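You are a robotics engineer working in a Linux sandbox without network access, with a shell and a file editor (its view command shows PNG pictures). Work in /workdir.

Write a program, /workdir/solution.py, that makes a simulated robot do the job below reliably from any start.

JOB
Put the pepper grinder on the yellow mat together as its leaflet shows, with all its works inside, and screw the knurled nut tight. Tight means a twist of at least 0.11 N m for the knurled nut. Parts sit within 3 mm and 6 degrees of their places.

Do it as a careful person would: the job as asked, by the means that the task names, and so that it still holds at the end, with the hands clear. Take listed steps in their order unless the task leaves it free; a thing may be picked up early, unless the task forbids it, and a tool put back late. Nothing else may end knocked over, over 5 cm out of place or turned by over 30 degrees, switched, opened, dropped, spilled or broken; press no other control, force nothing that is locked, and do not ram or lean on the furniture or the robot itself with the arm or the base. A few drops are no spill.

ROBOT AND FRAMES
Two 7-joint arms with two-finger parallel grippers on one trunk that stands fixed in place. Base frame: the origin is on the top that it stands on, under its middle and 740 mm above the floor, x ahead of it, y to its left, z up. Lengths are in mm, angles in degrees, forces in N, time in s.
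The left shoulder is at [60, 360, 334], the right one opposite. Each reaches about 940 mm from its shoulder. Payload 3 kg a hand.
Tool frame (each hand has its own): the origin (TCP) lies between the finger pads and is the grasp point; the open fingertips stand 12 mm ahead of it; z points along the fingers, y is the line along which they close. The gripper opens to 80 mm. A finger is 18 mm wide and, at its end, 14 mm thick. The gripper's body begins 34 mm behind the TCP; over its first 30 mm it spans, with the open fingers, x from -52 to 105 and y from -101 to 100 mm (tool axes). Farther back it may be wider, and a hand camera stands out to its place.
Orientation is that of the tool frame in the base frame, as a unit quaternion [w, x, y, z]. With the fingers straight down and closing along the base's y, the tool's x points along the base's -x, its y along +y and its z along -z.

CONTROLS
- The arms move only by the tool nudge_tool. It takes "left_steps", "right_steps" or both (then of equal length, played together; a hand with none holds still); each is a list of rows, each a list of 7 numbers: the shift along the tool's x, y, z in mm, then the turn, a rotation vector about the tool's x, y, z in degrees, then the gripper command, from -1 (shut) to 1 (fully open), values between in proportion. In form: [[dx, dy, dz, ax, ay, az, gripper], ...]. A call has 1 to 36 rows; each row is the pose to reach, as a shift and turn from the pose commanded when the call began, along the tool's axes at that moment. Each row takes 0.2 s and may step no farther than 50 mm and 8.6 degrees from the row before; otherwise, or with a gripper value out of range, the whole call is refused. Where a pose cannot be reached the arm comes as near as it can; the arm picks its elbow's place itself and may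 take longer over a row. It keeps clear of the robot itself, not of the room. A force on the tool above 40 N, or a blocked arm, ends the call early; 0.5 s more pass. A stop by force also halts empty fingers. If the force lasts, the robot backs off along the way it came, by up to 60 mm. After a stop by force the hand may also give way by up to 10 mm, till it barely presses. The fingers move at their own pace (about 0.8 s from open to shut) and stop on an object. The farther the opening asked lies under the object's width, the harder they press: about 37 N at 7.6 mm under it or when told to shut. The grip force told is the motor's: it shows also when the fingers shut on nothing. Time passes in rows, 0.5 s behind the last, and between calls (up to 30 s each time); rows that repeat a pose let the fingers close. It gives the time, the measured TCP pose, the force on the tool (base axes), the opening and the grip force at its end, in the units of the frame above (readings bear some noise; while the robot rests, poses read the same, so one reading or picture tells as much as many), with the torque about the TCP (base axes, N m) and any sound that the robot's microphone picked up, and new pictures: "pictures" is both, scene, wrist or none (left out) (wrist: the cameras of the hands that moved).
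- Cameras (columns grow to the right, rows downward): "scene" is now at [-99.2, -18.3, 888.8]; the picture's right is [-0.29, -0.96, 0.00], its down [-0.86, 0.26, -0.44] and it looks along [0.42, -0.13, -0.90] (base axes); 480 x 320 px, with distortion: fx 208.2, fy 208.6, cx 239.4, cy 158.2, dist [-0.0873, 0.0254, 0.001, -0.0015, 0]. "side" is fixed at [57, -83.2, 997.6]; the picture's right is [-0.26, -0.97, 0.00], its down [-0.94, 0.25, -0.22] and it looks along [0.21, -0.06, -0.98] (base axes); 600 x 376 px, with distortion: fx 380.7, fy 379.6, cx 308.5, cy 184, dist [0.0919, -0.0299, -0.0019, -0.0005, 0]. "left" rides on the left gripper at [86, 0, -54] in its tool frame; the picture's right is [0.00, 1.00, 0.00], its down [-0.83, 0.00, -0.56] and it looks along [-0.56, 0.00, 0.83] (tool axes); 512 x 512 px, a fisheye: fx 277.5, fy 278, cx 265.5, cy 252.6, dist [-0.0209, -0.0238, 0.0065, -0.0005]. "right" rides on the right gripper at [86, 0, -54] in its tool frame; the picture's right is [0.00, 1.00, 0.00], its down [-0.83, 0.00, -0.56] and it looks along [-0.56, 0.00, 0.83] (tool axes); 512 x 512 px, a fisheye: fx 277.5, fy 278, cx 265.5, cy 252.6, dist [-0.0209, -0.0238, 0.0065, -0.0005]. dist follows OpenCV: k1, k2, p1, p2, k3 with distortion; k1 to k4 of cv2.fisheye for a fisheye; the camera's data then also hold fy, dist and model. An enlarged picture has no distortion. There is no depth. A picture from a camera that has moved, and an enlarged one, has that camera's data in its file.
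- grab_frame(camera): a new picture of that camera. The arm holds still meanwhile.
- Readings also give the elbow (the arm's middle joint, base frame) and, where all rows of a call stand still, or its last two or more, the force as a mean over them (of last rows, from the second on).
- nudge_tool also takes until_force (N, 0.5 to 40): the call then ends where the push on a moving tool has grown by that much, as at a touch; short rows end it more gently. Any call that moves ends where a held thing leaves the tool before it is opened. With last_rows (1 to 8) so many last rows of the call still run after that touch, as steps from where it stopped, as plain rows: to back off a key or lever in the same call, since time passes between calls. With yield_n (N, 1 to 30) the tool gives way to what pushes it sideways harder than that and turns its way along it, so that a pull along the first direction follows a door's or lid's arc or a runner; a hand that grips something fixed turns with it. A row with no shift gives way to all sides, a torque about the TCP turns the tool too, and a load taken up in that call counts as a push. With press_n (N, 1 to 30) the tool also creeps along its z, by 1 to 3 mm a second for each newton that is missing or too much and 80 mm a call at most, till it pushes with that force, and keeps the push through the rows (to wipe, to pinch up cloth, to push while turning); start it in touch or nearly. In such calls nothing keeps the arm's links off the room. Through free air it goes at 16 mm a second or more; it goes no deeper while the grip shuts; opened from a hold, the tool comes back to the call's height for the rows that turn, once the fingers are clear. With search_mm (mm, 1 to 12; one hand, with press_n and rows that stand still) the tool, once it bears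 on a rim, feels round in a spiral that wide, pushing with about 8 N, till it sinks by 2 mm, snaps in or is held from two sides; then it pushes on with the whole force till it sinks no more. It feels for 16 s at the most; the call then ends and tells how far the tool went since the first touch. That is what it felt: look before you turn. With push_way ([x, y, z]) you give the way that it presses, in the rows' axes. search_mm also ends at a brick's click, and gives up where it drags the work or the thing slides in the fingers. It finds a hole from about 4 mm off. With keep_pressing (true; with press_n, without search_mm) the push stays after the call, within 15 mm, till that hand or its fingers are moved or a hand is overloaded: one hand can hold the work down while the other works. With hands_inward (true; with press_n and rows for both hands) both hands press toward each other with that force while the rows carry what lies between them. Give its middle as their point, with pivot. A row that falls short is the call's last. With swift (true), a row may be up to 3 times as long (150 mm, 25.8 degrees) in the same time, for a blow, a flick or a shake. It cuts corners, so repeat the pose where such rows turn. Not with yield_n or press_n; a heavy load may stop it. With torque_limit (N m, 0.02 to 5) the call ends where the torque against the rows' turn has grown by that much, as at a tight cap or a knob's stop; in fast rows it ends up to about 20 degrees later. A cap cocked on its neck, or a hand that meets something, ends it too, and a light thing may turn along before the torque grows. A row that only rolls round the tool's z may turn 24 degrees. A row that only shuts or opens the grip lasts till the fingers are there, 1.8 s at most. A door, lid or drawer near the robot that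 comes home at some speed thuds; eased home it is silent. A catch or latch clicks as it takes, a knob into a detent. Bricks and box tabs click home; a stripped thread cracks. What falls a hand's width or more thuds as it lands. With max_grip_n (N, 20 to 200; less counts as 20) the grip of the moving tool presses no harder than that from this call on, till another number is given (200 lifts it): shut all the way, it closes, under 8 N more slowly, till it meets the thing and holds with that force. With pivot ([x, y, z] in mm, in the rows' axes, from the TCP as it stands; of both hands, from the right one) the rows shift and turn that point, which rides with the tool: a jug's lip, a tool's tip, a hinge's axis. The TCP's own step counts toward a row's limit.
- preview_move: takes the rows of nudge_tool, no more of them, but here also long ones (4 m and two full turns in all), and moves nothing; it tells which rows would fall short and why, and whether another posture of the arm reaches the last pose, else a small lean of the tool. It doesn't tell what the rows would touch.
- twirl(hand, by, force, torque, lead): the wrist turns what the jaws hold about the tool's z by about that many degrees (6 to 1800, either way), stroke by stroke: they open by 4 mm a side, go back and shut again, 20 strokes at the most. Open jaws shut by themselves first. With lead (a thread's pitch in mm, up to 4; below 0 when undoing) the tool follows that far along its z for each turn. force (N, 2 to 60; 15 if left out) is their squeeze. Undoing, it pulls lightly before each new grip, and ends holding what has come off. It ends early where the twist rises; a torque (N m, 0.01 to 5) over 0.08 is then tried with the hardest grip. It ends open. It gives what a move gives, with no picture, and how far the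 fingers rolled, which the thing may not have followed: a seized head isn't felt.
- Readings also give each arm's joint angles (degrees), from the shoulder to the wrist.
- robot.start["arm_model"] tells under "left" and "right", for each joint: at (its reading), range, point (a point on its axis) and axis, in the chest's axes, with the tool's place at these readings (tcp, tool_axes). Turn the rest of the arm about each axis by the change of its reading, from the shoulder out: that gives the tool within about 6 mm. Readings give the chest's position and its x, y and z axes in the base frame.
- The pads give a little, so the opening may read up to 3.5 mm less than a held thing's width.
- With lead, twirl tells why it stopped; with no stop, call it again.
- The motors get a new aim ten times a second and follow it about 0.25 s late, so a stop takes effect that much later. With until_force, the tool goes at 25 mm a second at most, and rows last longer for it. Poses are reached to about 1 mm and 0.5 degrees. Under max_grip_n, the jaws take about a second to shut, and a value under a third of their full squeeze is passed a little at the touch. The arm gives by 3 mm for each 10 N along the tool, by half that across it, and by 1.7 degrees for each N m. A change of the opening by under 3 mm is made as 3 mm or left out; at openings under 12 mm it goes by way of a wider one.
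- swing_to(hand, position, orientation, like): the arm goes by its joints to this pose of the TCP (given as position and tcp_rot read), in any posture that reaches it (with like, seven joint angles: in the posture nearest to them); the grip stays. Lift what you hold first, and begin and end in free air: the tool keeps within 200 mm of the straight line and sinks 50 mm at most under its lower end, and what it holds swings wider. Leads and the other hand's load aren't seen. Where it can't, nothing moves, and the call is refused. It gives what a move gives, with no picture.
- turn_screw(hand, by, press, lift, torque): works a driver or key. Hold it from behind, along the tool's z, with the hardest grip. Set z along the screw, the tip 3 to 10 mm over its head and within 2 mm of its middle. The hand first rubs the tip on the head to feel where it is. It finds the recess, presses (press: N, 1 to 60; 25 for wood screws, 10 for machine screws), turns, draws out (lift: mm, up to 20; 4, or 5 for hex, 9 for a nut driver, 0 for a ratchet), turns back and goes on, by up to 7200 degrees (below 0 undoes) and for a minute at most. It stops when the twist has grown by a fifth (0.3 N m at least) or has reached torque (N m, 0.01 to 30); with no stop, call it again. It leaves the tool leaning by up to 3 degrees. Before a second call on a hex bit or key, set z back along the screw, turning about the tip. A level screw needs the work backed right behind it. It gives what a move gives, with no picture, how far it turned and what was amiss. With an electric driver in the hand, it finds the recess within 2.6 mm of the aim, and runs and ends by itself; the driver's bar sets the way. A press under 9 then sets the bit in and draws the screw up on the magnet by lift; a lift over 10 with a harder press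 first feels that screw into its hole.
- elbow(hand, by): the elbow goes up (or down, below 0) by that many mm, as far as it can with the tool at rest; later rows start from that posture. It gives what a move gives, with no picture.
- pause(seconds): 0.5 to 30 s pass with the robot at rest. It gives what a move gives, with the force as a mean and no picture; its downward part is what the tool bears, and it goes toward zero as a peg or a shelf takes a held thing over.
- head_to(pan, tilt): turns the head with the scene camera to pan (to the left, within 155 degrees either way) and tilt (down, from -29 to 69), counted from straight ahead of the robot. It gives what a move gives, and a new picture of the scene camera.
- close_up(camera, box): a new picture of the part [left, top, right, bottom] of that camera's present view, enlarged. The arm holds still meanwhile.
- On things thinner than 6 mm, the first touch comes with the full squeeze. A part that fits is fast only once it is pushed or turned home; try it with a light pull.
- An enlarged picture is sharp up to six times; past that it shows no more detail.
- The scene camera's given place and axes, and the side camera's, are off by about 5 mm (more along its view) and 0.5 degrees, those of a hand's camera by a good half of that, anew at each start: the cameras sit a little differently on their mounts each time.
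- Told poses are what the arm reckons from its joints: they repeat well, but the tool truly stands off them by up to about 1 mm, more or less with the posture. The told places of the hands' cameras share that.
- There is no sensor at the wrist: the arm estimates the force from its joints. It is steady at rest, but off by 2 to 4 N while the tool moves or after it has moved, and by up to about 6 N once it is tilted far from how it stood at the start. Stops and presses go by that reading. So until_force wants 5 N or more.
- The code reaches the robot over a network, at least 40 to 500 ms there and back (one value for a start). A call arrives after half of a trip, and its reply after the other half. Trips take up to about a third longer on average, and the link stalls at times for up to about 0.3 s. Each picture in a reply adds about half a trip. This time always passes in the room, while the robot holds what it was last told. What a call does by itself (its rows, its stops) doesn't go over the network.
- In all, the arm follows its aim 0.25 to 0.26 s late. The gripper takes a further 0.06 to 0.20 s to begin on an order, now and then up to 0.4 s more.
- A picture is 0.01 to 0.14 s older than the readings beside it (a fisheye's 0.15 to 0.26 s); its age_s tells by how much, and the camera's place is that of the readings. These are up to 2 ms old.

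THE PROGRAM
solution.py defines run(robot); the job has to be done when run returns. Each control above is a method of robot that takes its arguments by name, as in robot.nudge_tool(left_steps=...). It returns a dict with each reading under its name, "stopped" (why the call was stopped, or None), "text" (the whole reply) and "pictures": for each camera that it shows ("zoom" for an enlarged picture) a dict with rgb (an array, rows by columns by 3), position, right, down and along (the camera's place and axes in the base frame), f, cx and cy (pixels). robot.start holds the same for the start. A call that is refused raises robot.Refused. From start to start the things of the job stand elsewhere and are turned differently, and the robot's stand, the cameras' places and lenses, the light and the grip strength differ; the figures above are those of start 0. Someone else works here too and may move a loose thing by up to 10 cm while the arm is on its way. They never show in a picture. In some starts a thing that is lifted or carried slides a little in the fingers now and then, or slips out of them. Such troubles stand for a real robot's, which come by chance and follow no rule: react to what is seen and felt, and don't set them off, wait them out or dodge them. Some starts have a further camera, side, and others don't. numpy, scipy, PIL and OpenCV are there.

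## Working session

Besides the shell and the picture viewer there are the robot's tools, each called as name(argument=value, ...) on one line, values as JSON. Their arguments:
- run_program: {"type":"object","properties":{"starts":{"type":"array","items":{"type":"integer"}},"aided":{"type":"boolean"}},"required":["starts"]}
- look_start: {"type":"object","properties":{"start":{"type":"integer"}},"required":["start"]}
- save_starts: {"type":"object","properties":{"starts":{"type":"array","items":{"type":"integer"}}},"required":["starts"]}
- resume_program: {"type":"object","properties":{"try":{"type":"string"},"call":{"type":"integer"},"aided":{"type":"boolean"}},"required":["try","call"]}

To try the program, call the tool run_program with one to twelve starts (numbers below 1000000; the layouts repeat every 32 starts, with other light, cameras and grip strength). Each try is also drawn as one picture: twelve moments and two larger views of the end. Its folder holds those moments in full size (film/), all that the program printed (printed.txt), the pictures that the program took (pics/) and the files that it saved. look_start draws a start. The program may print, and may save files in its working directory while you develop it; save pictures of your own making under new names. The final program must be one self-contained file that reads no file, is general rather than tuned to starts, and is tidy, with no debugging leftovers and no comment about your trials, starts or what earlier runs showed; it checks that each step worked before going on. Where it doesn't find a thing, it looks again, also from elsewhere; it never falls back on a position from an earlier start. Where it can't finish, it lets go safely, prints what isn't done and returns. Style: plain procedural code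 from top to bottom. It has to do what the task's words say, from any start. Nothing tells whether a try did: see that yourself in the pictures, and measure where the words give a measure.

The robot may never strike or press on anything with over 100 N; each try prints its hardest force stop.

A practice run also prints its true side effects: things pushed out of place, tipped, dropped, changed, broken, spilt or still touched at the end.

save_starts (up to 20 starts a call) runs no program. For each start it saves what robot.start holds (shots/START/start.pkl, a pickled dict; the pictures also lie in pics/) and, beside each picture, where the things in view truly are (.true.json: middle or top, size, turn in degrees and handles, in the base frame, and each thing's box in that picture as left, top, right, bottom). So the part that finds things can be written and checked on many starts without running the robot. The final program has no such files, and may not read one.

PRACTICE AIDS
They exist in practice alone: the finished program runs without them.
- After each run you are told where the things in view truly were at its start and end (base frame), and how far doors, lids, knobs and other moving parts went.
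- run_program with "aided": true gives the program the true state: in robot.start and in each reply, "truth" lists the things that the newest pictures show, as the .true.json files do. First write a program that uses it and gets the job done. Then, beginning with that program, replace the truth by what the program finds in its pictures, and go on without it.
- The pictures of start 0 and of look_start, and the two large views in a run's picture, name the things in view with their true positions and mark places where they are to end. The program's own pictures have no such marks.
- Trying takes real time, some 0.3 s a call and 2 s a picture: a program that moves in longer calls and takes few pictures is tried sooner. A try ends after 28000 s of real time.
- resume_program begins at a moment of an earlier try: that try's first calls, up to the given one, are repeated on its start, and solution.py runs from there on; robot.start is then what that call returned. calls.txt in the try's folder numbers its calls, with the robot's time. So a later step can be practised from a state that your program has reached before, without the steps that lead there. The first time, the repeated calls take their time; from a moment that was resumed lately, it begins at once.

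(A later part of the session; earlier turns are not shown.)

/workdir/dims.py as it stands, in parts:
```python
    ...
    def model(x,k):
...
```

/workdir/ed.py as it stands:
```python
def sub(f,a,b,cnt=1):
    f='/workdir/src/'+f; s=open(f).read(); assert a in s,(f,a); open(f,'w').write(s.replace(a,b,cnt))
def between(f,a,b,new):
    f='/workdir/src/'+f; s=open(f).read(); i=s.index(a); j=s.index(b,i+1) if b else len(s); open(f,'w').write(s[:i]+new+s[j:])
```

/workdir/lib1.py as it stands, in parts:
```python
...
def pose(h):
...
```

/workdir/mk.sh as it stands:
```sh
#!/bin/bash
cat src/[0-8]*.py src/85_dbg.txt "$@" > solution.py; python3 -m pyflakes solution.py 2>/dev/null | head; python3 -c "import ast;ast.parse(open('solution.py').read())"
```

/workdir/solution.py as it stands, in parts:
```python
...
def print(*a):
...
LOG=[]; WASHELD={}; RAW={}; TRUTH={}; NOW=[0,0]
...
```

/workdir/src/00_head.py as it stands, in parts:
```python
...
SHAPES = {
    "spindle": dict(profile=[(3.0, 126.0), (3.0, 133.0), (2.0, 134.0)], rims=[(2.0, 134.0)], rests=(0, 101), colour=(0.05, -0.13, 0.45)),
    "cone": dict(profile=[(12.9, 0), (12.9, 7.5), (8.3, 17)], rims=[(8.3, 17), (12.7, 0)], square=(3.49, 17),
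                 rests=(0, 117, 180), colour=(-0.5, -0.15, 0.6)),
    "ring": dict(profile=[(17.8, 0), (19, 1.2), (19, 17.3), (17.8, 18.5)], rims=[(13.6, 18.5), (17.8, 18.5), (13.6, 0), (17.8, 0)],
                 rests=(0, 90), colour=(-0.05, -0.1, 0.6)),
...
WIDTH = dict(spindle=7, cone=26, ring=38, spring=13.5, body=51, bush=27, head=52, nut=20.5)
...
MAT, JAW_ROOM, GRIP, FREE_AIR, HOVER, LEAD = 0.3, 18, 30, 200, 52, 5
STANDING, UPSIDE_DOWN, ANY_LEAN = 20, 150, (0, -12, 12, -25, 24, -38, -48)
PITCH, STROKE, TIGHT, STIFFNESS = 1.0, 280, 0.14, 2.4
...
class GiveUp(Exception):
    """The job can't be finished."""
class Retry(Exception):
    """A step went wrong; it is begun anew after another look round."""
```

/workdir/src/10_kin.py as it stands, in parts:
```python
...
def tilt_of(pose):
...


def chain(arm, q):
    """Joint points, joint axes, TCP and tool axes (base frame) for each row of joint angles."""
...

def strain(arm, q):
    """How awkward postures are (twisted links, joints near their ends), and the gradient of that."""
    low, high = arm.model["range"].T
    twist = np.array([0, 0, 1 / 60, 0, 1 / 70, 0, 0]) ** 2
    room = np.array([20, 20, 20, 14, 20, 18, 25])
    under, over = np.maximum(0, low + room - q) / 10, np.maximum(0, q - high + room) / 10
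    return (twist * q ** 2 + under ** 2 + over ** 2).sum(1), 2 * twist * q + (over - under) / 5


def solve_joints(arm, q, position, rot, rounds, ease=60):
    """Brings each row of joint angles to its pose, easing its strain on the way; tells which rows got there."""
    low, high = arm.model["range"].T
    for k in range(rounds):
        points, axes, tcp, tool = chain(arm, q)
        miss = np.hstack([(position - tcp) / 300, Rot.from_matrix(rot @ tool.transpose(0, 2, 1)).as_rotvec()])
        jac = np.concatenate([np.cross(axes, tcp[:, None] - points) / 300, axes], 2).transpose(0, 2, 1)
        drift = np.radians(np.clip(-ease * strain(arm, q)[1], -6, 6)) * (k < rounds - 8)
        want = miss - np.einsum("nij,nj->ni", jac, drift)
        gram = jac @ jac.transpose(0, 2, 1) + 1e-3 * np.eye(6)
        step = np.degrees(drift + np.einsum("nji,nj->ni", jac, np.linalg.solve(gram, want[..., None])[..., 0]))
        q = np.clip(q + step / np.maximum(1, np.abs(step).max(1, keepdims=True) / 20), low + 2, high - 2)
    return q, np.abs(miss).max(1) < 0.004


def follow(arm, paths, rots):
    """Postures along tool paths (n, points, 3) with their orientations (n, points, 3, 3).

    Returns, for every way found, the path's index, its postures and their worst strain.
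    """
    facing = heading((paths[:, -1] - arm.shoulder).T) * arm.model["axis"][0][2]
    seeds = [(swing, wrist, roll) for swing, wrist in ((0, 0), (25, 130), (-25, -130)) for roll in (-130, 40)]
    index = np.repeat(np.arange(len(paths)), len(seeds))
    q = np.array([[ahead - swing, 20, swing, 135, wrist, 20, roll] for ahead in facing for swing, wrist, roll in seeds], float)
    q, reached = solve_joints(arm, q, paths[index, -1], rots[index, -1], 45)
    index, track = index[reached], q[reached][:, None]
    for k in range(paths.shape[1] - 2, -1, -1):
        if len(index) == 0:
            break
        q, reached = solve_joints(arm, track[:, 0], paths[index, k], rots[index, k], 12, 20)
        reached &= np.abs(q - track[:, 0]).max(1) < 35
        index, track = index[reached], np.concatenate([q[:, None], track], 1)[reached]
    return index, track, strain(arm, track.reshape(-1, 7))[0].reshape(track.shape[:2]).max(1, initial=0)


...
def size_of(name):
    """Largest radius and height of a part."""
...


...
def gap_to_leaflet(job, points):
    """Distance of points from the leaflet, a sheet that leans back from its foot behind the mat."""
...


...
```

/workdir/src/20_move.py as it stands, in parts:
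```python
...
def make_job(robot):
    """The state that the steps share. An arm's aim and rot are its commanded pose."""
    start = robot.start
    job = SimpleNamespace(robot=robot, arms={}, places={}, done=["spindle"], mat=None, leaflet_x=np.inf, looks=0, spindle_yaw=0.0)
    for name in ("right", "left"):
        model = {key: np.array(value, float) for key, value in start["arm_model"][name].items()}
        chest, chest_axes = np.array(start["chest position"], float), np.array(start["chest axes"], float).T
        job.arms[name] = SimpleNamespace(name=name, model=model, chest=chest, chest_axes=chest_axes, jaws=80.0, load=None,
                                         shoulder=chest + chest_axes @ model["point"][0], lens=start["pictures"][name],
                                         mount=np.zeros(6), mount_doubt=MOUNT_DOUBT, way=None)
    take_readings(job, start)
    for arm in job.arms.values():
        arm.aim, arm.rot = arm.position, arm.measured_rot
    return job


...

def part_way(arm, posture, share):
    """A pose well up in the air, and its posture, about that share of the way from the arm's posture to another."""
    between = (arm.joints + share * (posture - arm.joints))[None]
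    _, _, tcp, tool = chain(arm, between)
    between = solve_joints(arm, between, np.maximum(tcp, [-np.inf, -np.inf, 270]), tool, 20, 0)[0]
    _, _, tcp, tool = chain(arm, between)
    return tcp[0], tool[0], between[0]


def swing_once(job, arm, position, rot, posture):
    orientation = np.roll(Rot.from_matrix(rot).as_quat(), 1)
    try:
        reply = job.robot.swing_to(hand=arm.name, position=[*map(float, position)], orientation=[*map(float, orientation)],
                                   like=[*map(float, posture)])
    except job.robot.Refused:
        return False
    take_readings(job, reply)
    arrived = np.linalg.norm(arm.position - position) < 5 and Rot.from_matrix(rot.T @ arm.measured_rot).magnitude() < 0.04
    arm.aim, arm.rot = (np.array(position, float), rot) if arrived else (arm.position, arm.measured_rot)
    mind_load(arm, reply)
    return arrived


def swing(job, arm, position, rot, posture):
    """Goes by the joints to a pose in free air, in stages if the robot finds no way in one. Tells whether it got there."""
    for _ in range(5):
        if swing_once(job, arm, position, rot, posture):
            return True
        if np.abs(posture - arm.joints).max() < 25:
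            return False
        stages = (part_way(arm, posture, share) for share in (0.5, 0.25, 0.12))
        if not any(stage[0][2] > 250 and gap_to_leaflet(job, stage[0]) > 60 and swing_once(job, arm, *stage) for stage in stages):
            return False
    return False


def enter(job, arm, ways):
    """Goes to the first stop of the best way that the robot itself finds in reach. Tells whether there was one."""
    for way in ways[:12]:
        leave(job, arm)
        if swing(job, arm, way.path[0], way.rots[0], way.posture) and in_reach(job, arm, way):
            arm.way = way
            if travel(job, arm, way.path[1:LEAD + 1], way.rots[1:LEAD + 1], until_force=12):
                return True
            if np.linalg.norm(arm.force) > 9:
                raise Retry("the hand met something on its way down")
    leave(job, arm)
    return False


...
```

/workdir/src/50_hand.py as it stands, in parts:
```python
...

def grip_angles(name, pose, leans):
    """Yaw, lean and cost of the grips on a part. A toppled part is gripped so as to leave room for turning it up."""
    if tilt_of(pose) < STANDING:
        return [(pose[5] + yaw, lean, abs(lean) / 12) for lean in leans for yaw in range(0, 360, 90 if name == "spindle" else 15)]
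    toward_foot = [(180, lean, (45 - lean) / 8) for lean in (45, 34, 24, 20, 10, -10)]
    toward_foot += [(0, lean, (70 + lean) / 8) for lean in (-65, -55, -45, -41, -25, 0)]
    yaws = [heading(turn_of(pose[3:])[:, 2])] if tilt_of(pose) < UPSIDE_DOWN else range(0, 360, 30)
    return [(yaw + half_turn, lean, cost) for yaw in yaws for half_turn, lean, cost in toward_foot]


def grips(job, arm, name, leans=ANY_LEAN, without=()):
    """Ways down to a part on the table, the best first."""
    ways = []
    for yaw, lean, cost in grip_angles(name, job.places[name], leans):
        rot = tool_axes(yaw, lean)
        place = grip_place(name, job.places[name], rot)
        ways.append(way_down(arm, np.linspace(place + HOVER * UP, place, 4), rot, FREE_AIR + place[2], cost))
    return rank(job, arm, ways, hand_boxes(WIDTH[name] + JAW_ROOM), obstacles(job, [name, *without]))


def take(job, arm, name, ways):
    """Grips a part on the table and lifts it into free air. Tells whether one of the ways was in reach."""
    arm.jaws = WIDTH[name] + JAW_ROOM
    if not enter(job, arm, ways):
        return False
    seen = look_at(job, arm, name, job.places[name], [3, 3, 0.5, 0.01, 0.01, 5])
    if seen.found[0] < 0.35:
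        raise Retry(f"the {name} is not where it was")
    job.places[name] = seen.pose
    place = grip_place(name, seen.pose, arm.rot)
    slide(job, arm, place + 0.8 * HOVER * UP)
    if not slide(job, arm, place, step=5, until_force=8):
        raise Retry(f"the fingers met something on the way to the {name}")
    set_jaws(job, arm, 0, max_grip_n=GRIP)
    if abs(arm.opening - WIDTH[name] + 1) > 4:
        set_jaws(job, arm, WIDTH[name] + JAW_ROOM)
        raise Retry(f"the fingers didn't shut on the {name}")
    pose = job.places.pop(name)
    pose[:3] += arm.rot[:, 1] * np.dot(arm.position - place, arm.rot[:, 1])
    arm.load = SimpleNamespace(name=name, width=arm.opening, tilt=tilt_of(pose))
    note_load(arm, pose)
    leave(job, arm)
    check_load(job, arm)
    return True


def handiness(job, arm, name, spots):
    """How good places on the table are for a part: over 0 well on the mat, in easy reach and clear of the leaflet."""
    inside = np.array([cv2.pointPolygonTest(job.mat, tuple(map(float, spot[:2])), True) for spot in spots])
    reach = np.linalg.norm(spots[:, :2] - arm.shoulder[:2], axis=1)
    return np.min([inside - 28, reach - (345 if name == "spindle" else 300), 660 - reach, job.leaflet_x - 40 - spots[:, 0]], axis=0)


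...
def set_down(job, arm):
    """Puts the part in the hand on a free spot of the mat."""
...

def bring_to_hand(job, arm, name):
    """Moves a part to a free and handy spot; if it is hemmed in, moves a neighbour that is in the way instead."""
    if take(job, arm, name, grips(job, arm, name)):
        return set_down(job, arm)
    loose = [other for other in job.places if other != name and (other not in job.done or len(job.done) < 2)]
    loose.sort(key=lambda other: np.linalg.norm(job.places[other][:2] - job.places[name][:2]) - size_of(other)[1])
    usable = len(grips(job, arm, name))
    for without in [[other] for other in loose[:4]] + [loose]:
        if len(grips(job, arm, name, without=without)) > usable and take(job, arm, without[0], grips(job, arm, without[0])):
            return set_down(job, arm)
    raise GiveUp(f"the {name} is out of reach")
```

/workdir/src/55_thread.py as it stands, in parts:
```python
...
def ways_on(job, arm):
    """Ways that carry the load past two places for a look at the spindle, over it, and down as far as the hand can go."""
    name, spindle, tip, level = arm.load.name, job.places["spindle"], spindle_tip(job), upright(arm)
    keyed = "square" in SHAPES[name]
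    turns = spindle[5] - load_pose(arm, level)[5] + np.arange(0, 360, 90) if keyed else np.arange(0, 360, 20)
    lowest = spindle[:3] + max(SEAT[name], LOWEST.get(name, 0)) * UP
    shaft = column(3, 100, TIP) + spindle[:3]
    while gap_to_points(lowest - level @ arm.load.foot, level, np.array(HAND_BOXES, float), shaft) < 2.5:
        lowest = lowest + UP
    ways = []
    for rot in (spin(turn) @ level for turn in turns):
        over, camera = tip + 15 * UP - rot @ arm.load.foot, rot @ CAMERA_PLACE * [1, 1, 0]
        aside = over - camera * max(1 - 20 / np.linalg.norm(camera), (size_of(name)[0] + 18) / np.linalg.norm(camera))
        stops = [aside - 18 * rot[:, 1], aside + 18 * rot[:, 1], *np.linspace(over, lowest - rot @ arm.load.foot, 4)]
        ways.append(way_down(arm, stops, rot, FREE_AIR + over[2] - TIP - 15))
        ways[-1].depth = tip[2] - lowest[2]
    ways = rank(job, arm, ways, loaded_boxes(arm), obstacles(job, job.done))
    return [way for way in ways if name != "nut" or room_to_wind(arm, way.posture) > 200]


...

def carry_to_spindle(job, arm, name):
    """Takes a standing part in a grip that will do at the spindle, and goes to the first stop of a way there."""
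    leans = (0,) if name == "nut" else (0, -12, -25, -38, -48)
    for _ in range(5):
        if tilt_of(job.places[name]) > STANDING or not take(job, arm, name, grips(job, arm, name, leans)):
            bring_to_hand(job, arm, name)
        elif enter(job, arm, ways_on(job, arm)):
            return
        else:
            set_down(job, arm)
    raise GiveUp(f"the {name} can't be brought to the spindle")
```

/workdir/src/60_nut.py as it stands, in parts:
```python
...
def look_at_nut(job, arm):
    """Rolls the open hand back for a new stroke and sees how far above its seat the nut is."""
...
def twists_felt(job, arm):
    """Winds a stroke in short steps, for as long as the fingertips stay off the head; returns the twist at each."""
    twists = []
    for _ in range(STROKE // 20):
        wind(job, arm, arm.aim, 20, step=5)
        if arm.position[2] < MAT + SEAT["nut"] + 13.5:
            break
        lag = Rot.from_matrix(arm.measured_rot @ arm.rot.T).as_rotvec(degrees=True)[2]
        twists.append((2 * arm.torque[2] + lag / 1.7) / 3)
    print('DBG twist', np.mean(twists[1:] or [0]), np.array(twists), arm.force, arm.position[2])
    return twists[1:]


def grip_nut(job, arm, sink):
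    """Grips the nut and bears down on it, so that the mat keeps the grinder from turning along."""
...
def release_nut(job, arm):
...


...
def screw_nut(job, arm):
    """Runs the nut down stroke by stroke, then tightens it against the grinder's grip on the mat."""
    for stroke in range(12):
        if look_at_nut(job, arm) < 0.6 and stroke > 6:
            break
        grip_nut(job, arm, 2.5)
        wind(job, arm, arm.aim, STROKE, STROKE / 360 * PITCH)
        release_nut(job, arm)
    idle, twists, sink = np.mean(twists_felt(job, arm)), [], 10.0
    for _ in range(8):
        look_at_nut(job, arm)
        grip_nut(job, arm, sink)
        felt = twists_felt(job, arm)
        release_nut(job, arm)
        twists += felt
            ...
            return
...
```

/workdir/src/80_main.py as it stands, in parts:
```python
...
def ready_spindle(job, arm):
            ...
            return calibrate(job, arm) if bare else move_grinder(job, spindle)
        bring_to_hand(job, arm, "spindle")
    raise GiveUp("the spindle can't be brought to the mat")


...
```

```bash
cd /workdir; python3 - <<'E'
from ed import *
import pickle
print(pickle.load(open('shots/1/start.pkl','rb'))['arm_model']['right']['range'])
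between('20_move.py','def part_way','def swing_once','')
between('20_move.py','def swing(job','def enter','''def swing(job, arm, position, rot, posture):
    """Goes by the joints to a pose in free air, in stages if the robot finds no way in one. Tells whether it got there."""
    for _ in range(5):
        if swing_once(job, arm, position, rot, posture):
            return True
        stages = arm.joints + np.outer([0.5, 0.25, 0.12], posture - arm.joints)
        _, _, places, rots = chain(arm, stages)
        free = (places[:, 2] > min(arm.position[2], position[2]) - 15) & (gap_to_leaflet(job, places) > 60)
        worth = np.abs(stages - arm.joints).max(1) > 10
        if not any(swing_once(job, arm, places[k], rots[k], stages[k]) for k in np.flatnonzero(free & worth)):
            break
    return False


''')
sub('10_kin.py','''    """How awkward postures are (twisted links, joints near their ends), and the gradient of that."""
    low, high = arm.model["range"].T
''','''    """How awkward postures are (twisted links, joints near their ends), and the gradient of that."""
    low, high = joint_limits(arm)
''')
sub('10_kin.py','room = np.array([20, 20, 20, 14, 20, 18, 25])','room = np.array([20, 20, 20, 14, 20, 14, 25])')
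sub('10_kin.py','''tells which rows got there."""
    low, high = arm.model["range"].T
''','''tells which rows got there."""
    low, high = joint_limits(arm)
''')
sub('10_kin.py','def strain(arm, q):','''def joint_limits(arm):
    """The joints' ranges, but with the wrist never bent backward: from there the arm may find no way out."""
    low, high = arm.model["range"].T
    return np.where(np.arange(7) == 5, 1.0, low), high


def strain(arm, q):''')
sub('10_kin.py','for swing, wrist in ((0, 0), (25, 130), (-25, -130)) for roll','for swing, wrist in ((0, 0), (15, 100), (-15, -100)) for roll')
# regrip instead of awkward grips
sub('50_hand.py','''def grip_angles(name, pose, leans):
    """Yaw, lean and cost of the grips on a part. A toppled part is gripped so as to leave room for turning it up."""
    if tilt_of(pose) < STANDING:
        return [(pose[5] + yaw, lean, abs(lean) / 12) for lean in leans for yaw in range(0, 360, 90 if name == "spindle" else 15)]
''','''def will_thread(name, lean):
    """Whether a part in a grip at this lean can be put on the spindle. The nut has to be turned by the wrist alone."""
    return lean < 6 and (name != "nut" or lean > -6)


def grip_angles(name, pose):
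    """Yaw, lean and cost of the grips on a part. A toppled part is gripped so as to leave room for turning it up."""
    if tilt_of(pose) < STANDING:
        yaws = pose[5] + np.arange(0, 360, 90 if name == "spindle" else 15)
        return [(yaw, lean, abs(lean) / 12 + (0 if will_thread(name, lean) else 6)) for lean in LEANS for yaw in yaws]
''')
sub('50_hand.py','def grips(job, arm, name, leans=ANY_LEAN, without=()):','def grips(job, arm, name, without=()):')
sub('50_hand.py','grip_angles(name, job.places[name], leans)','grip_angles(name, job.places[name])')
sub('00_head.py','UPSIDE_DOWN, ANY_LEAN','UPSIDE_DOWN, LEANS')
between('55_thread.py','def carry_to_spindle',None,'''def carry_to_spindle(job, arm, name):
    """Takes a part in a grip that will do at the spindle, and goes to the first stop of a way there."""
    for _ in range(5):
        if not take(job, arm, name):
            clear_way_to(job, arm, name)
        elif arm.load.tilt < STANDING and enter(job, arm, ways_on(job, arm)):
            return
        else:
            set_down(job, arm)
    raise GiveUp(f"the {name} can't be brought to the spindle")


''')
sub('55_thread.py','''    keyed = "square" in SHAPES[name]
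    turns''','''    if not will_thread(name, -np.degrees(np.arcsin(level[2, 0]))):
        return []
    keyed = "square" in SHAPES[name]
    turns''')
sub('50_hand.py','''def take(job, arm, name, ways):
    """Grips a part on the table and lifts it into free air. Tells whether one of the ways was in reach."""
    arm.jaws = WIDTH[name] + JAW_ROOM
    if not enter(job, arm, ways):
''','''def take(job, arm, name):
    """Grips a part on the table and lifts it into free air. Tells whether there was a way to it."""
    arm.jaws = WIDTH[name] + JAW_ROOM
    if not enter(job, arm, grips(job, arm, name)):
''')
between('50_hand.py','def bring_to_hand',None,'''def clear_way_to(job, arm, name):
    """Moves a neighbour that hems a part in."""
    loose = [other for other in job.places if other != name and (other not in job.done or len(job.done) == 1)]
    loose.sort(key=lambda other: np.linalg.norm(job.places[other][:2] - job.places[name][:2]) - size_of(other)[1])
    usable = len(grips(job, arm, name))
    for without in [[other] for other in loose[:4]] + [loose[k:] for k in range(len(loose) - 1)]:
        if len(grips(job, arm, name, without)) > usable and take(job, arm, without[0]):
            set_down(job, arm)
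            if without[0] == "spindle":
                raise Retry(f"the spindle had to make way for the {name}")
            return
    raise GiveUp(f"the {name} is out of reach")


''')
sub('80_main.py','''        bring_to_hand(job, arm, "spindle")
''','''        if take(job, arm, "spindle"):
            set_down(job, arm)
        else:
            clear_way_to(job, arm, "spindle")
''')
# nut logging
sub('60_nut.py','''        twists.append((2 * arm.torque[2] + lag / 1.7) / 3)
    print('DBG twist', np.mean(twists[1:] or [0]), np.array(twists), arm.force, arm.position[2])
''','''        twists.append((2 * arm.torque[2] + lag / 1.7) / 3)
        DBG.append((arm.torque[2], lag / 1.7, arm.force[2], arm.position[2]))
    print('DBG twist %.3f' % np.mean(twists[1:] or [0]), len(twists), 'tq,lag,F,z', np.mean(DBG[1:] or [0], 0), np.std(DBG[1:] or [0], 0), arm.position[2], 'spindle', TRUTH.get('spindle')); DBG.clear()
''')
between('60_nut.py','    idle, twists, sink =',None,'''    idle, strokes, sink = np.mean(twists_felt(job, arm)), [], 9.5
    for _ in range(9):
        look_at_nut(job, arm)
        grip_nut(job, arm, sink)
        twists = twists_felt(job, arm)
        release_nut(job, arm)
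        if len(twists) < 8:
            sink -= 1
            continue
        strokes.append(np.mean(twists) - idle)
        if len(strokes) >= 3 and np.mean(strokes[-2:]) > TIGHT and look_at_nut(job, arm) < 2:
            return
        sink += 0.5 * (strokes[-1] < TIGHT + 0.03)
    raise GiveUp("the knurled nut doesn't get tight")


''')
sub('85_dbg.txt','LOG=[];','DBG=[]; LOG=[];')
E
./mk.sh; grep -n "bring_to_hand\|ANY_LEAN" solution.py
cat > t13.py <<'E'
from dev import *
# which grips exist over the table, regular postures only
st=pickle.load(open('shots/1/start.pkl','rb')); job=make_job(SimpleNamespace(start=st)); arm=job.arms['right']; job.leaflet_x=515
for x in (80,130,180,230,280,330,380,430,480):
    row=[]
    for y in (-640,-560,-480,-420,-360,-300,-240,-160,-80,0,60):
        job.places={'nut':np.array([x,y,0.3,0,0,0])}; w=grips(job,arm,'nut')
        row.append('   --   ' if not w else '%4.0f/%-3.0f'%(-np.degrees(np.arcsin(w[0].rots[-1][2,0])),w[0].cost))
    print(x,' '.join(row),flush=True)
E
OMP_NUM_THREADS=1 timeout 500 python3 t13.py
```

```text
[[-164.0, 164.0], [-99.0, 99.0], [-164.0, 164.0], [6.0, 174.0], [-164.0, 164.0], [-33.0, 179.0], [-209.0, 119.0]]
80  -12/8    -38/10   -48/17     --       --       --     -48/18   -38/12   -38/10     --      -0/7  
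130   12/8    -38/9    -48/16     --       --       --     -48/16   -38/9    -12/8     -0/1     -0/0  
180  -12/7    -25/9    -38/10   -48/17     --     -48/17   -38/10   -25/9     12/7     -0/1     -0/0  
230  -12/7    -25/8    -38/9    -38/10   -38/10   -38/10   -38/9    -25/8    -12/7     -0/1     -0/0  
280   -0/1     12/7    -25/8    -25/9    -38/9    -25/9    -25/8     12/7     -0/1     -0/0     -0/0  
330   -0/1    -12/7     12/7     12/8    -25/8     12/8    -12/7    -12/7     -0/1     -0/0     -0/0  
380   -0/0     -0/1     -0/2    -12/7     12/7    -12/7     -0/2     -0/1     -0/0     -0/0     -0/0  
430   -0/0     -0/1     -0/1     -0/1     -0/1     -0/1     -0/1     -0/1     -0/0     -0/0     -0/0  
480   -0/5     -0/5     -0/5     -0/5     -0/5     -0/5     -0/5     -0/5     -0/5     -0/5     -0/5  
```

```bash
cd /workdir; python3 - <<'E'
from ed import *
sub('50_hand.py','(345 if name == "spindle" else 300)','(345 if name in ("spindle", "nut") else 300)')
E
./mk.sh
```

```text
(no output)
```

run_program(starts=[0,1,13,15,8,2], aided=true)

```text
start 0: the program ran to its end; ended at 360 s after 234 calls; force stops 0; side effects: none; picture: runs/037_start0/film.png
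truly, at the start (base frame, mm): grinder spindle middle [178.0, -190.0, 67.0], turned 105.0 degrees; grinding cone middle [228.0, -273.0, 9.0], turned 104.0 degrees; grinding ring middle [443.0, -158.0, 9.0], turned -150.0 degrees; grinder spring middle [385.0, -106.0, 10.0], turned 152.0 degrees; grinder body middle [341.0, -32.0, 43.0], turned 149.0 degrees; guide bush middle [261.0, -79.0, 6.0], turned 43.0 degrees; grinder head middle [326.0, -175.0, 18.0], turned -63.0 degrees; knurled nut middle [331.0, -341.0, 9.0], turned -138.0 degrees; leaflet middle [627.0, -195.0, 133.0], turned -94.0 degrees; cheese slate middle [425.0, 95.0, 7.0], turned -90.0 degrees; goat cheese box middle [425.0, 180.0, 14.0], turned -80.0 degrees; cheese safe roof middle [290.0, 132.0, 16.0], turned -90.0 degrees; leaflet middle [634.0, 295.0, 133.0], turned -90.0 degrees
truly, at the end (base frame, mm): grinder spindle middle [427.0, -274.0, 67.0], turned 20.0 degrees; grinding cone middle [427.0, -274.0, 15.0], turned 109.0 degrees; grinding ring middle [426.0, -275.0, 15.0], turned -109.0 degrees; grinder spring middle [427.0, -274.0, 33.0], turned -169.0 degrees; grinder body middle [479.0, -94.0, 26.0], turned -179.0 degrees; guide bush middle [261.0, -79.0, 6.0], turned 43.0 degrees; grinder head middle [320.0, -190.0, 18.0], turned -61.0 degrees; knurled nut middle [331.0, -341.0, 9.0], turned -138.0 degrees; gauze panel middle [346.0, 450.0, 48.0], turned -90.0 degrees; gauze panel middle [388.0, 450.0, 48.0], turned -90.0 degrees; gauze panel middle [304.0, 450.0, 48.0], turned -90.0 degrees; gauze panel middle [262.0, 450.0, 48.0], turned -90.0 degrees; cheese safe frame middle [328.0, 295.0, 57.0], turned -90.0 degrees; panel holder middle [325.0, 450.0, 9.0], turned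 -90.0 degrees; thumb nut middle [219.0, 330.0, 8.0], turned -90.0 degrees; leaflet middle [634.0, 295.0, 133.0], turned -90.0 degrees
[68] Looking round again: the cone is not where it was.
[209] Looking round again: the body slipped out of the fingers.
[234] Not finished: the body is out of reach. Not fitted: body, bush, head, nut.
[234] calls 234 cpu 53.206517311

start 1: the program ran to its end; ended at 906 s after 448 calls; force stops 1, the hardest at 40 N; side effects: none; picture: runs/037_start1/film.png
truly, at the start (base frame, mm): grinder spindle middle [452.0, -218.0, 67.0], turned -98.0 degrees; grinding cone middle [160.0, -256.0, 9.0], turned -76.0 degrees; grinding ring middle [290.0, -124.0, 9.0], turned 81.0 degrees; grinder spring middle [419.0, -290.0, 10.0], turned 32.0 degrees; grinder body middle [172.0, -98.0, 43.0], turned 11.0 degrees; guide bush middle [435.0, -100.0, 6.0], turned -82.0 degrees; grinder head middle [336.0, -281.0, 18.0], turned -112.0 degrees; knurled nut middle [266.0, -192.0, 9.0], turned 31.0 degrees; leaflet middle [636.0, -200.0, 133.0], turned -88.0 degrees; cheese slate middle [425.0, 95.0, 7.0], turned -90.0 degrees; leaflet middle [634.0, 295.0, 133.0], turned -90.0 degrees; leaflet middle [951.0, 105.0, 133.0], turned 90.0 degrees; goat cheese box middle [425.0, 180.0, 14.0], turned -80.0 degrees
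truly, at the end (base frame, mm): grinder spindle middle [449.0, -217.0, 67.0], turned 162.0 degrees; grinding cone middle [449.0, -217.0, 15.0], turned -18.0 degrees; grinding ring middle [448.0, -216.0, 15.0], turned -41.0 degrees; grinder spring middle [449.0, -217.0, 33.0], turned 15.0 degrees; grinder body middle [448.0, -217.0, 49.0], turned -130.0 degrees; guide bush middle [448.0, -217.0, 92.0], turned -145.0 degrees; grinder head middle [449.0, -217.0, 110.0], turned 160.0 degrees; knurled nut middle [449.0, -217.0, 136.0], turned 41.0 degrees; leaflet middle [636.0, -200.0, 133.0], turned -88.0 degrees; cheese slate middle [425.0, 95.0, 7.0], turned -90.0 degrees; gauze panel middle [346.0, 450.0, 48.0], turned -90.0 degrees; gauze panel middle [388.0, 450.0, 48.0], turned -90.0 degrees; cheese safe roof middle [290.0, 132.0, 16.0], turned -90.0 degrees; gauze panel middle [304.0, 450.0, 48.0], turned -90.0 degrees; gauze panel middle [262.0, 450.0, 48.0], turned -90.0 degrees; goat cheese box middle [425.0, 180.0, 14.0], turned -80.0 degrees
[446] The pepper grinder is put together and its nut is tight.
[448] calls 448 cpu 34.239433686

start 13: the program ran to its end; ended at 1010 s after 741 calls; force stops 0; side effects: none; picture: runs/037_start13/film.png
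truly, at the start (base frame, mm): grinder spindle middle [414.0, -248.0, 67.0], turned -14.0 degrees; grinding cone middle [133.0, -478.0, 9.0], turned 8.0 degrees; grinding ring middle [403.0, -393.0, 9.0], turned 141.0 degrees; grinder spring middle [428.0, -319.0, 10.0], turned 21.0 degrees; grinder body middle [429.0, -505.0, 43.0], turned 0.0 degrees; guide bush middle [297.0, -545.0, 6.0], turned -24.0 degrees; grinder head middle [276.0, -385.0, 18.0], turned -108.0 degrees; knurled nut middle [359.0, -482.0, 9.0], turned -125.0 degrees; leaflet middle [634.0, 95.0, 133.0], turned -90.0 degrees; goat cheese box middle [425.0, -20.0, 14.0], turned -80.0 degrees; cheese slate middle [425.0, -105.0, 7.0], turned -90.0 degrees; leaflet middle [632.0, -350.0, 133.0], turned -91.0 degrees; cheese safe frame middle [328.0, 95.0, 57.0], turned -90.0 degrees; cheese safe roof middle [290.0, -68.0, 16.0], turned -90.0 degrees; gauze panel middle [388.0, 250.0, 48.0], turned -90.0 degrees
truly, at the end (base frame, mm): 
[84] Looking round again: the ring slipped out of the fingers.
[263] Looking round again: the head slipped out of the fingers.
[297] Looking round again: the head slipped out of the fingers.
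[366] Looking round again: the nut slipped out of the fingers.
[410] Looking round again: the toppled nut has been turned.
[453] Looking round again: the toppled nut has been turned.
[488] Looking round again: the nut slipped out of the fingers.
[531] Looking round again: the toppled nut has been turned.
[568] Looking round again: the nut slipped out of the fingers.
[612] Looking round again: the toppled nut has been turned.
[655] Looking round again: the toppled nut has been turned.
[698] Looking round again: the toppled nut has been turned.
[741] Looking round again: the toppled nut has been turned.
[741] Not finished: the nut keeps going astray. Not fitted: nut.
[741] calls 741 cpu 96.980144013

start 15: the program ran to its end; ended at 1286 s after 712 calls; force stops 0; side effects: none; picture: runs/037_start15/film.png
truly, at the start (base frame, mm): grinder spindle middle [324.0, -214.0, 67.0], turned -57.0 degrees; grinding cone middle [84.0, -478.0, 9.0], turned 162.0 degrees; grinding ring middle [470.0, -302.0, 9.0], turned 173.0 degrees; grinder spring middle [415.0, -277.0, 10.0], turned 61.0 degrees; grinder body middle [394.0, -398.0, 43.0], turned 1.0 degrees; guide bush middle [297.0, -439.0, 6.0], turned -91.0 degrees; grinder head middle [250.0, -331.0, 18.0], turned 73.0 degrees; knurled nut middle [183.0, -553.0, 9.0], turned 111.0 degrees; leaflet middle [634.0, 95.0, 133.0], turned -90.0 degrees; goat cheese box middle [425.0, -20.0, 14.0], turned -80.0 degrees; cheese slate middle [425.0, -105.0, 7.0], turned -90.0 degrees; leaflet middle [645.0, -378.0, 133.0], turned -90.0 degrees; cheese safe frame middle [328.0, 95.0, 57.0], turned -90.0 degrees; cheese safe roof middle [290.0, -68.0, 16.0], turned -90.0 degrees
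truly, at the end (base frame, mm): grinder spindle middle [409.0, -511.0, 67.0], turned -138.0 degrees; grinding cone middle [409.0, -511.0, 15.0], turned 132.0 degrees; grinding ring middle [410.0, -511.0, 15.0], turned 97.0 degrees; grinder spring middle [409.0, -511.0, 33.0], turned -10.0 degrees; grinder body middle [410.0, -510.0, 49.0], turned -105.0 degrees; guide bush middle [410.0, -510.0, 92.0], turned -166.0 degrees; grinder head middle [409.0, -510.0, 110.0], turned 39.0 degrees; knurled nut middle [409.0, -511.0, 136.0], turned -66.0 degrees; leaflet middle [645.0, -378.0, 133.0], turned -90.0 degrees; gauze panel middle [346.0, 250.0, 48.0], turned -90.0 degrees; gauze panel middle [388.0, 250.0, 48.0], turned -90.0 degrees; gauze panel middle [304.0, 250.0, 48.0], turned -90.0 degrees; gauze panel middle [262.0, 250.0, 48.0], turned -90.0 degrees; panel holder middle [325.0, 250.0, 9.0], turned -90.0 degrees
[355] Looking round again: the nut is not on the spindle.
[482] Looking round again: the nut is not on the spindle.
[710] The pepper grinder is put together and its nut is tight.
[712] calls 712 cpu 87.300720113

start 8: the program ran to its end; ended at 334 s after 188 calls; force stops 0; side effects: none; picture: runs/037_start8/film.png
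truly, at the start (base frame, mm): grinder spindle middle [195.0, -631.0, 67.0], turned -170.0 degrees; grinding cone middle [389.0, -569.0, 9.0], turned 58.0 degrees; grinding ring middle [314.0, -384.0, 9.0], turned -136.0 degrees; grinder spring middle [300.0, -283.0, 10.0], turned 96.0 degrees; grinder body middle [351.0, -481.0, 43.0], turned 22.0 degrees; guide bush middle [477.0, -580.0, 6.0], turned -83.0 degrees; grinder head middle [438.0, -437.0, 18.0], turned -63.0 degrees; knurled nut middle [270.0, -662.0, 9.0], turned 13.0 degrees; leaflet middle [634.0, -5.0, 133.0], turned -90.0 degrees; goat cheese box middle [425.0, -120.0, 14.0], turned -80.0 degrees; leaflet middle [630.0, -450.0, 133.0], turned -87.0 degrees; cheese slate middle [425.0, -205.0, 7.0], turned -90.0 degrees; gauze panel middle [388.0, 150.0, 48.0], turned -90.0 degrees; cheese safe frame middle [328.0, -5.0, 57.0], turned -90.0 degrees; gauze panel middle [346.0, 150.0, 48.0], turned -90.0 degrees; gauze panel middle [304.0, 150.0, 48.0], turned -90.0 degrees
truly, at the end (base frame, mm): grinder spindle middle [414.0, -642.0, 67.0], turned -130.0 degrees; grinding cone middle [414.0, -642.0, 15.0], turned 140.0 degrees; grinding ring middle [414.0, -641.0, 15.0], turned 104.0 degrees; grinder spring middle [414.0, -641.0, 33.0], turned 35.0 degrees; grinder body middle [414.0, -641.0, 49.0], turned 2.0 degrees; guide bush middle [477.0, -580.0, 6.0], turned -83.0 degrees; grinder head middle [438.0, -437.0, 18.0], turned -63.0 degrees; knurled nut middle [270.0, -662.0, 9.0], turned 13.0 degrees; leaflet middle [630.0, -450.0, 133.0], turned -87.0 degrees; gauze panel middle [346.0, 150.0, 48.0], turned -90.0 degrees; gauze panel middle [388.0, 150.0, 48.0], turned -90.0 degrees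; gauze panel middle [304.0, 150.0, 48.0], turned -90.0 degrees; gauze panel middle [262.0, 150.0, 48.0], turned -90.0 degrees
[188] Not finished: the bush is out of reach. Not fitted: bush, head, nut.
[188] calls 188 cpu 27.138100667

start 2: the program ran to its end; ended at 64 s after 65 calls; force stops 0; side effects: none; picture: runs/037_start2/film.png
truly, at the start (base frame, mm): grinder spindle middle [257.0, -257.0, 67.0], turned 83.0 degrees; grinding cone middle [374.0, -383.0, 9.0], turned 131.0 degrees; grinding ring middle [421.0, -452.0, 9.0], turned 75.0 degrees; grinder spring middle [288.0, -135.0, 10.0], turned -5.0 degrees; grinder body middle [452.0, -348.0, 43.0], turned -88.0 degrees; guide bush middle [356.0, -279.0, 6.0], turned 93.0 degrees; grinder head middle [249.0, -429.0, 18.0], turned -42.0 degrees; knurled nut middle [373.0, -219.0, 9.0], turned 7.0 degrees; leaflet middle [634.0, 195.0, 133.0], turned -90.0 degrees; leaflet middle [637.0, -288.0, 133.0], turned -91.0 degrees; cheese slate middle [425.0, -5.0, 7.0], turned -90.0 degrees; goat cheese box middle [425.0, 80.0, 14.0], turned -80.0 degrees; leaflet middle [951.0, 5.0, 133.0], turned 90.0 degrees; cheese safe roof middle [290.0, 32.0, 16.0], turned -90.0 degrees
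truly, at the end (base frame, mm): grinder spindle middle [235.0, -370.0, 15.0], turned -169.0 degrees; grinding cone middle [374.0, -383.0, 9.0], turned 131.0 degrees; grinding ring middle [421.0, -452.0, 9.0], turned 75.0 degrees; grinder spring middle [288.0, -135.0, 10.0], turned -5.0 degrees; grinder body middle [452.0, -348.0, 43.0], turned -88.0 degrees; guide bush middle [356.0, -279.0, 6.0], turned 93.0 degrees; grinder head middle [249.0, -429.0, 18.0], turned -42.0 degrees; knurled nut middle [373.0, -219.0, 9.0], turned 7.0 degrees; gauze panel middle [346.0, 350.0, 48.0], turned -90.0 degrees; gauze panel middle [388.0, 350.0, 48.0], turned -90.0 degrees; gauze panel middle [304.0, 350.0, 48.0], turned -90.0 degrees; gauze panel middle [262.0, 350.0, 48.0], turned -90.0 degrees; leaflet middle [637.0, -288.0, 133.0], turned -91.0 degrees; panel holder middle [325.0, 350.0, 9.0], turned -90.0 degrees; cheese safe frame middle [328.0, 195.0, 57.0], turned -90.0 degrees
[41] Looking round again: the spindle slipped out of the fingers.
[65] Not finished: the spindle is out of reach. Not fitted: cone, ring, spring, body, bush, head, nut.
[65] calls 65 cpu 49.380288715
```

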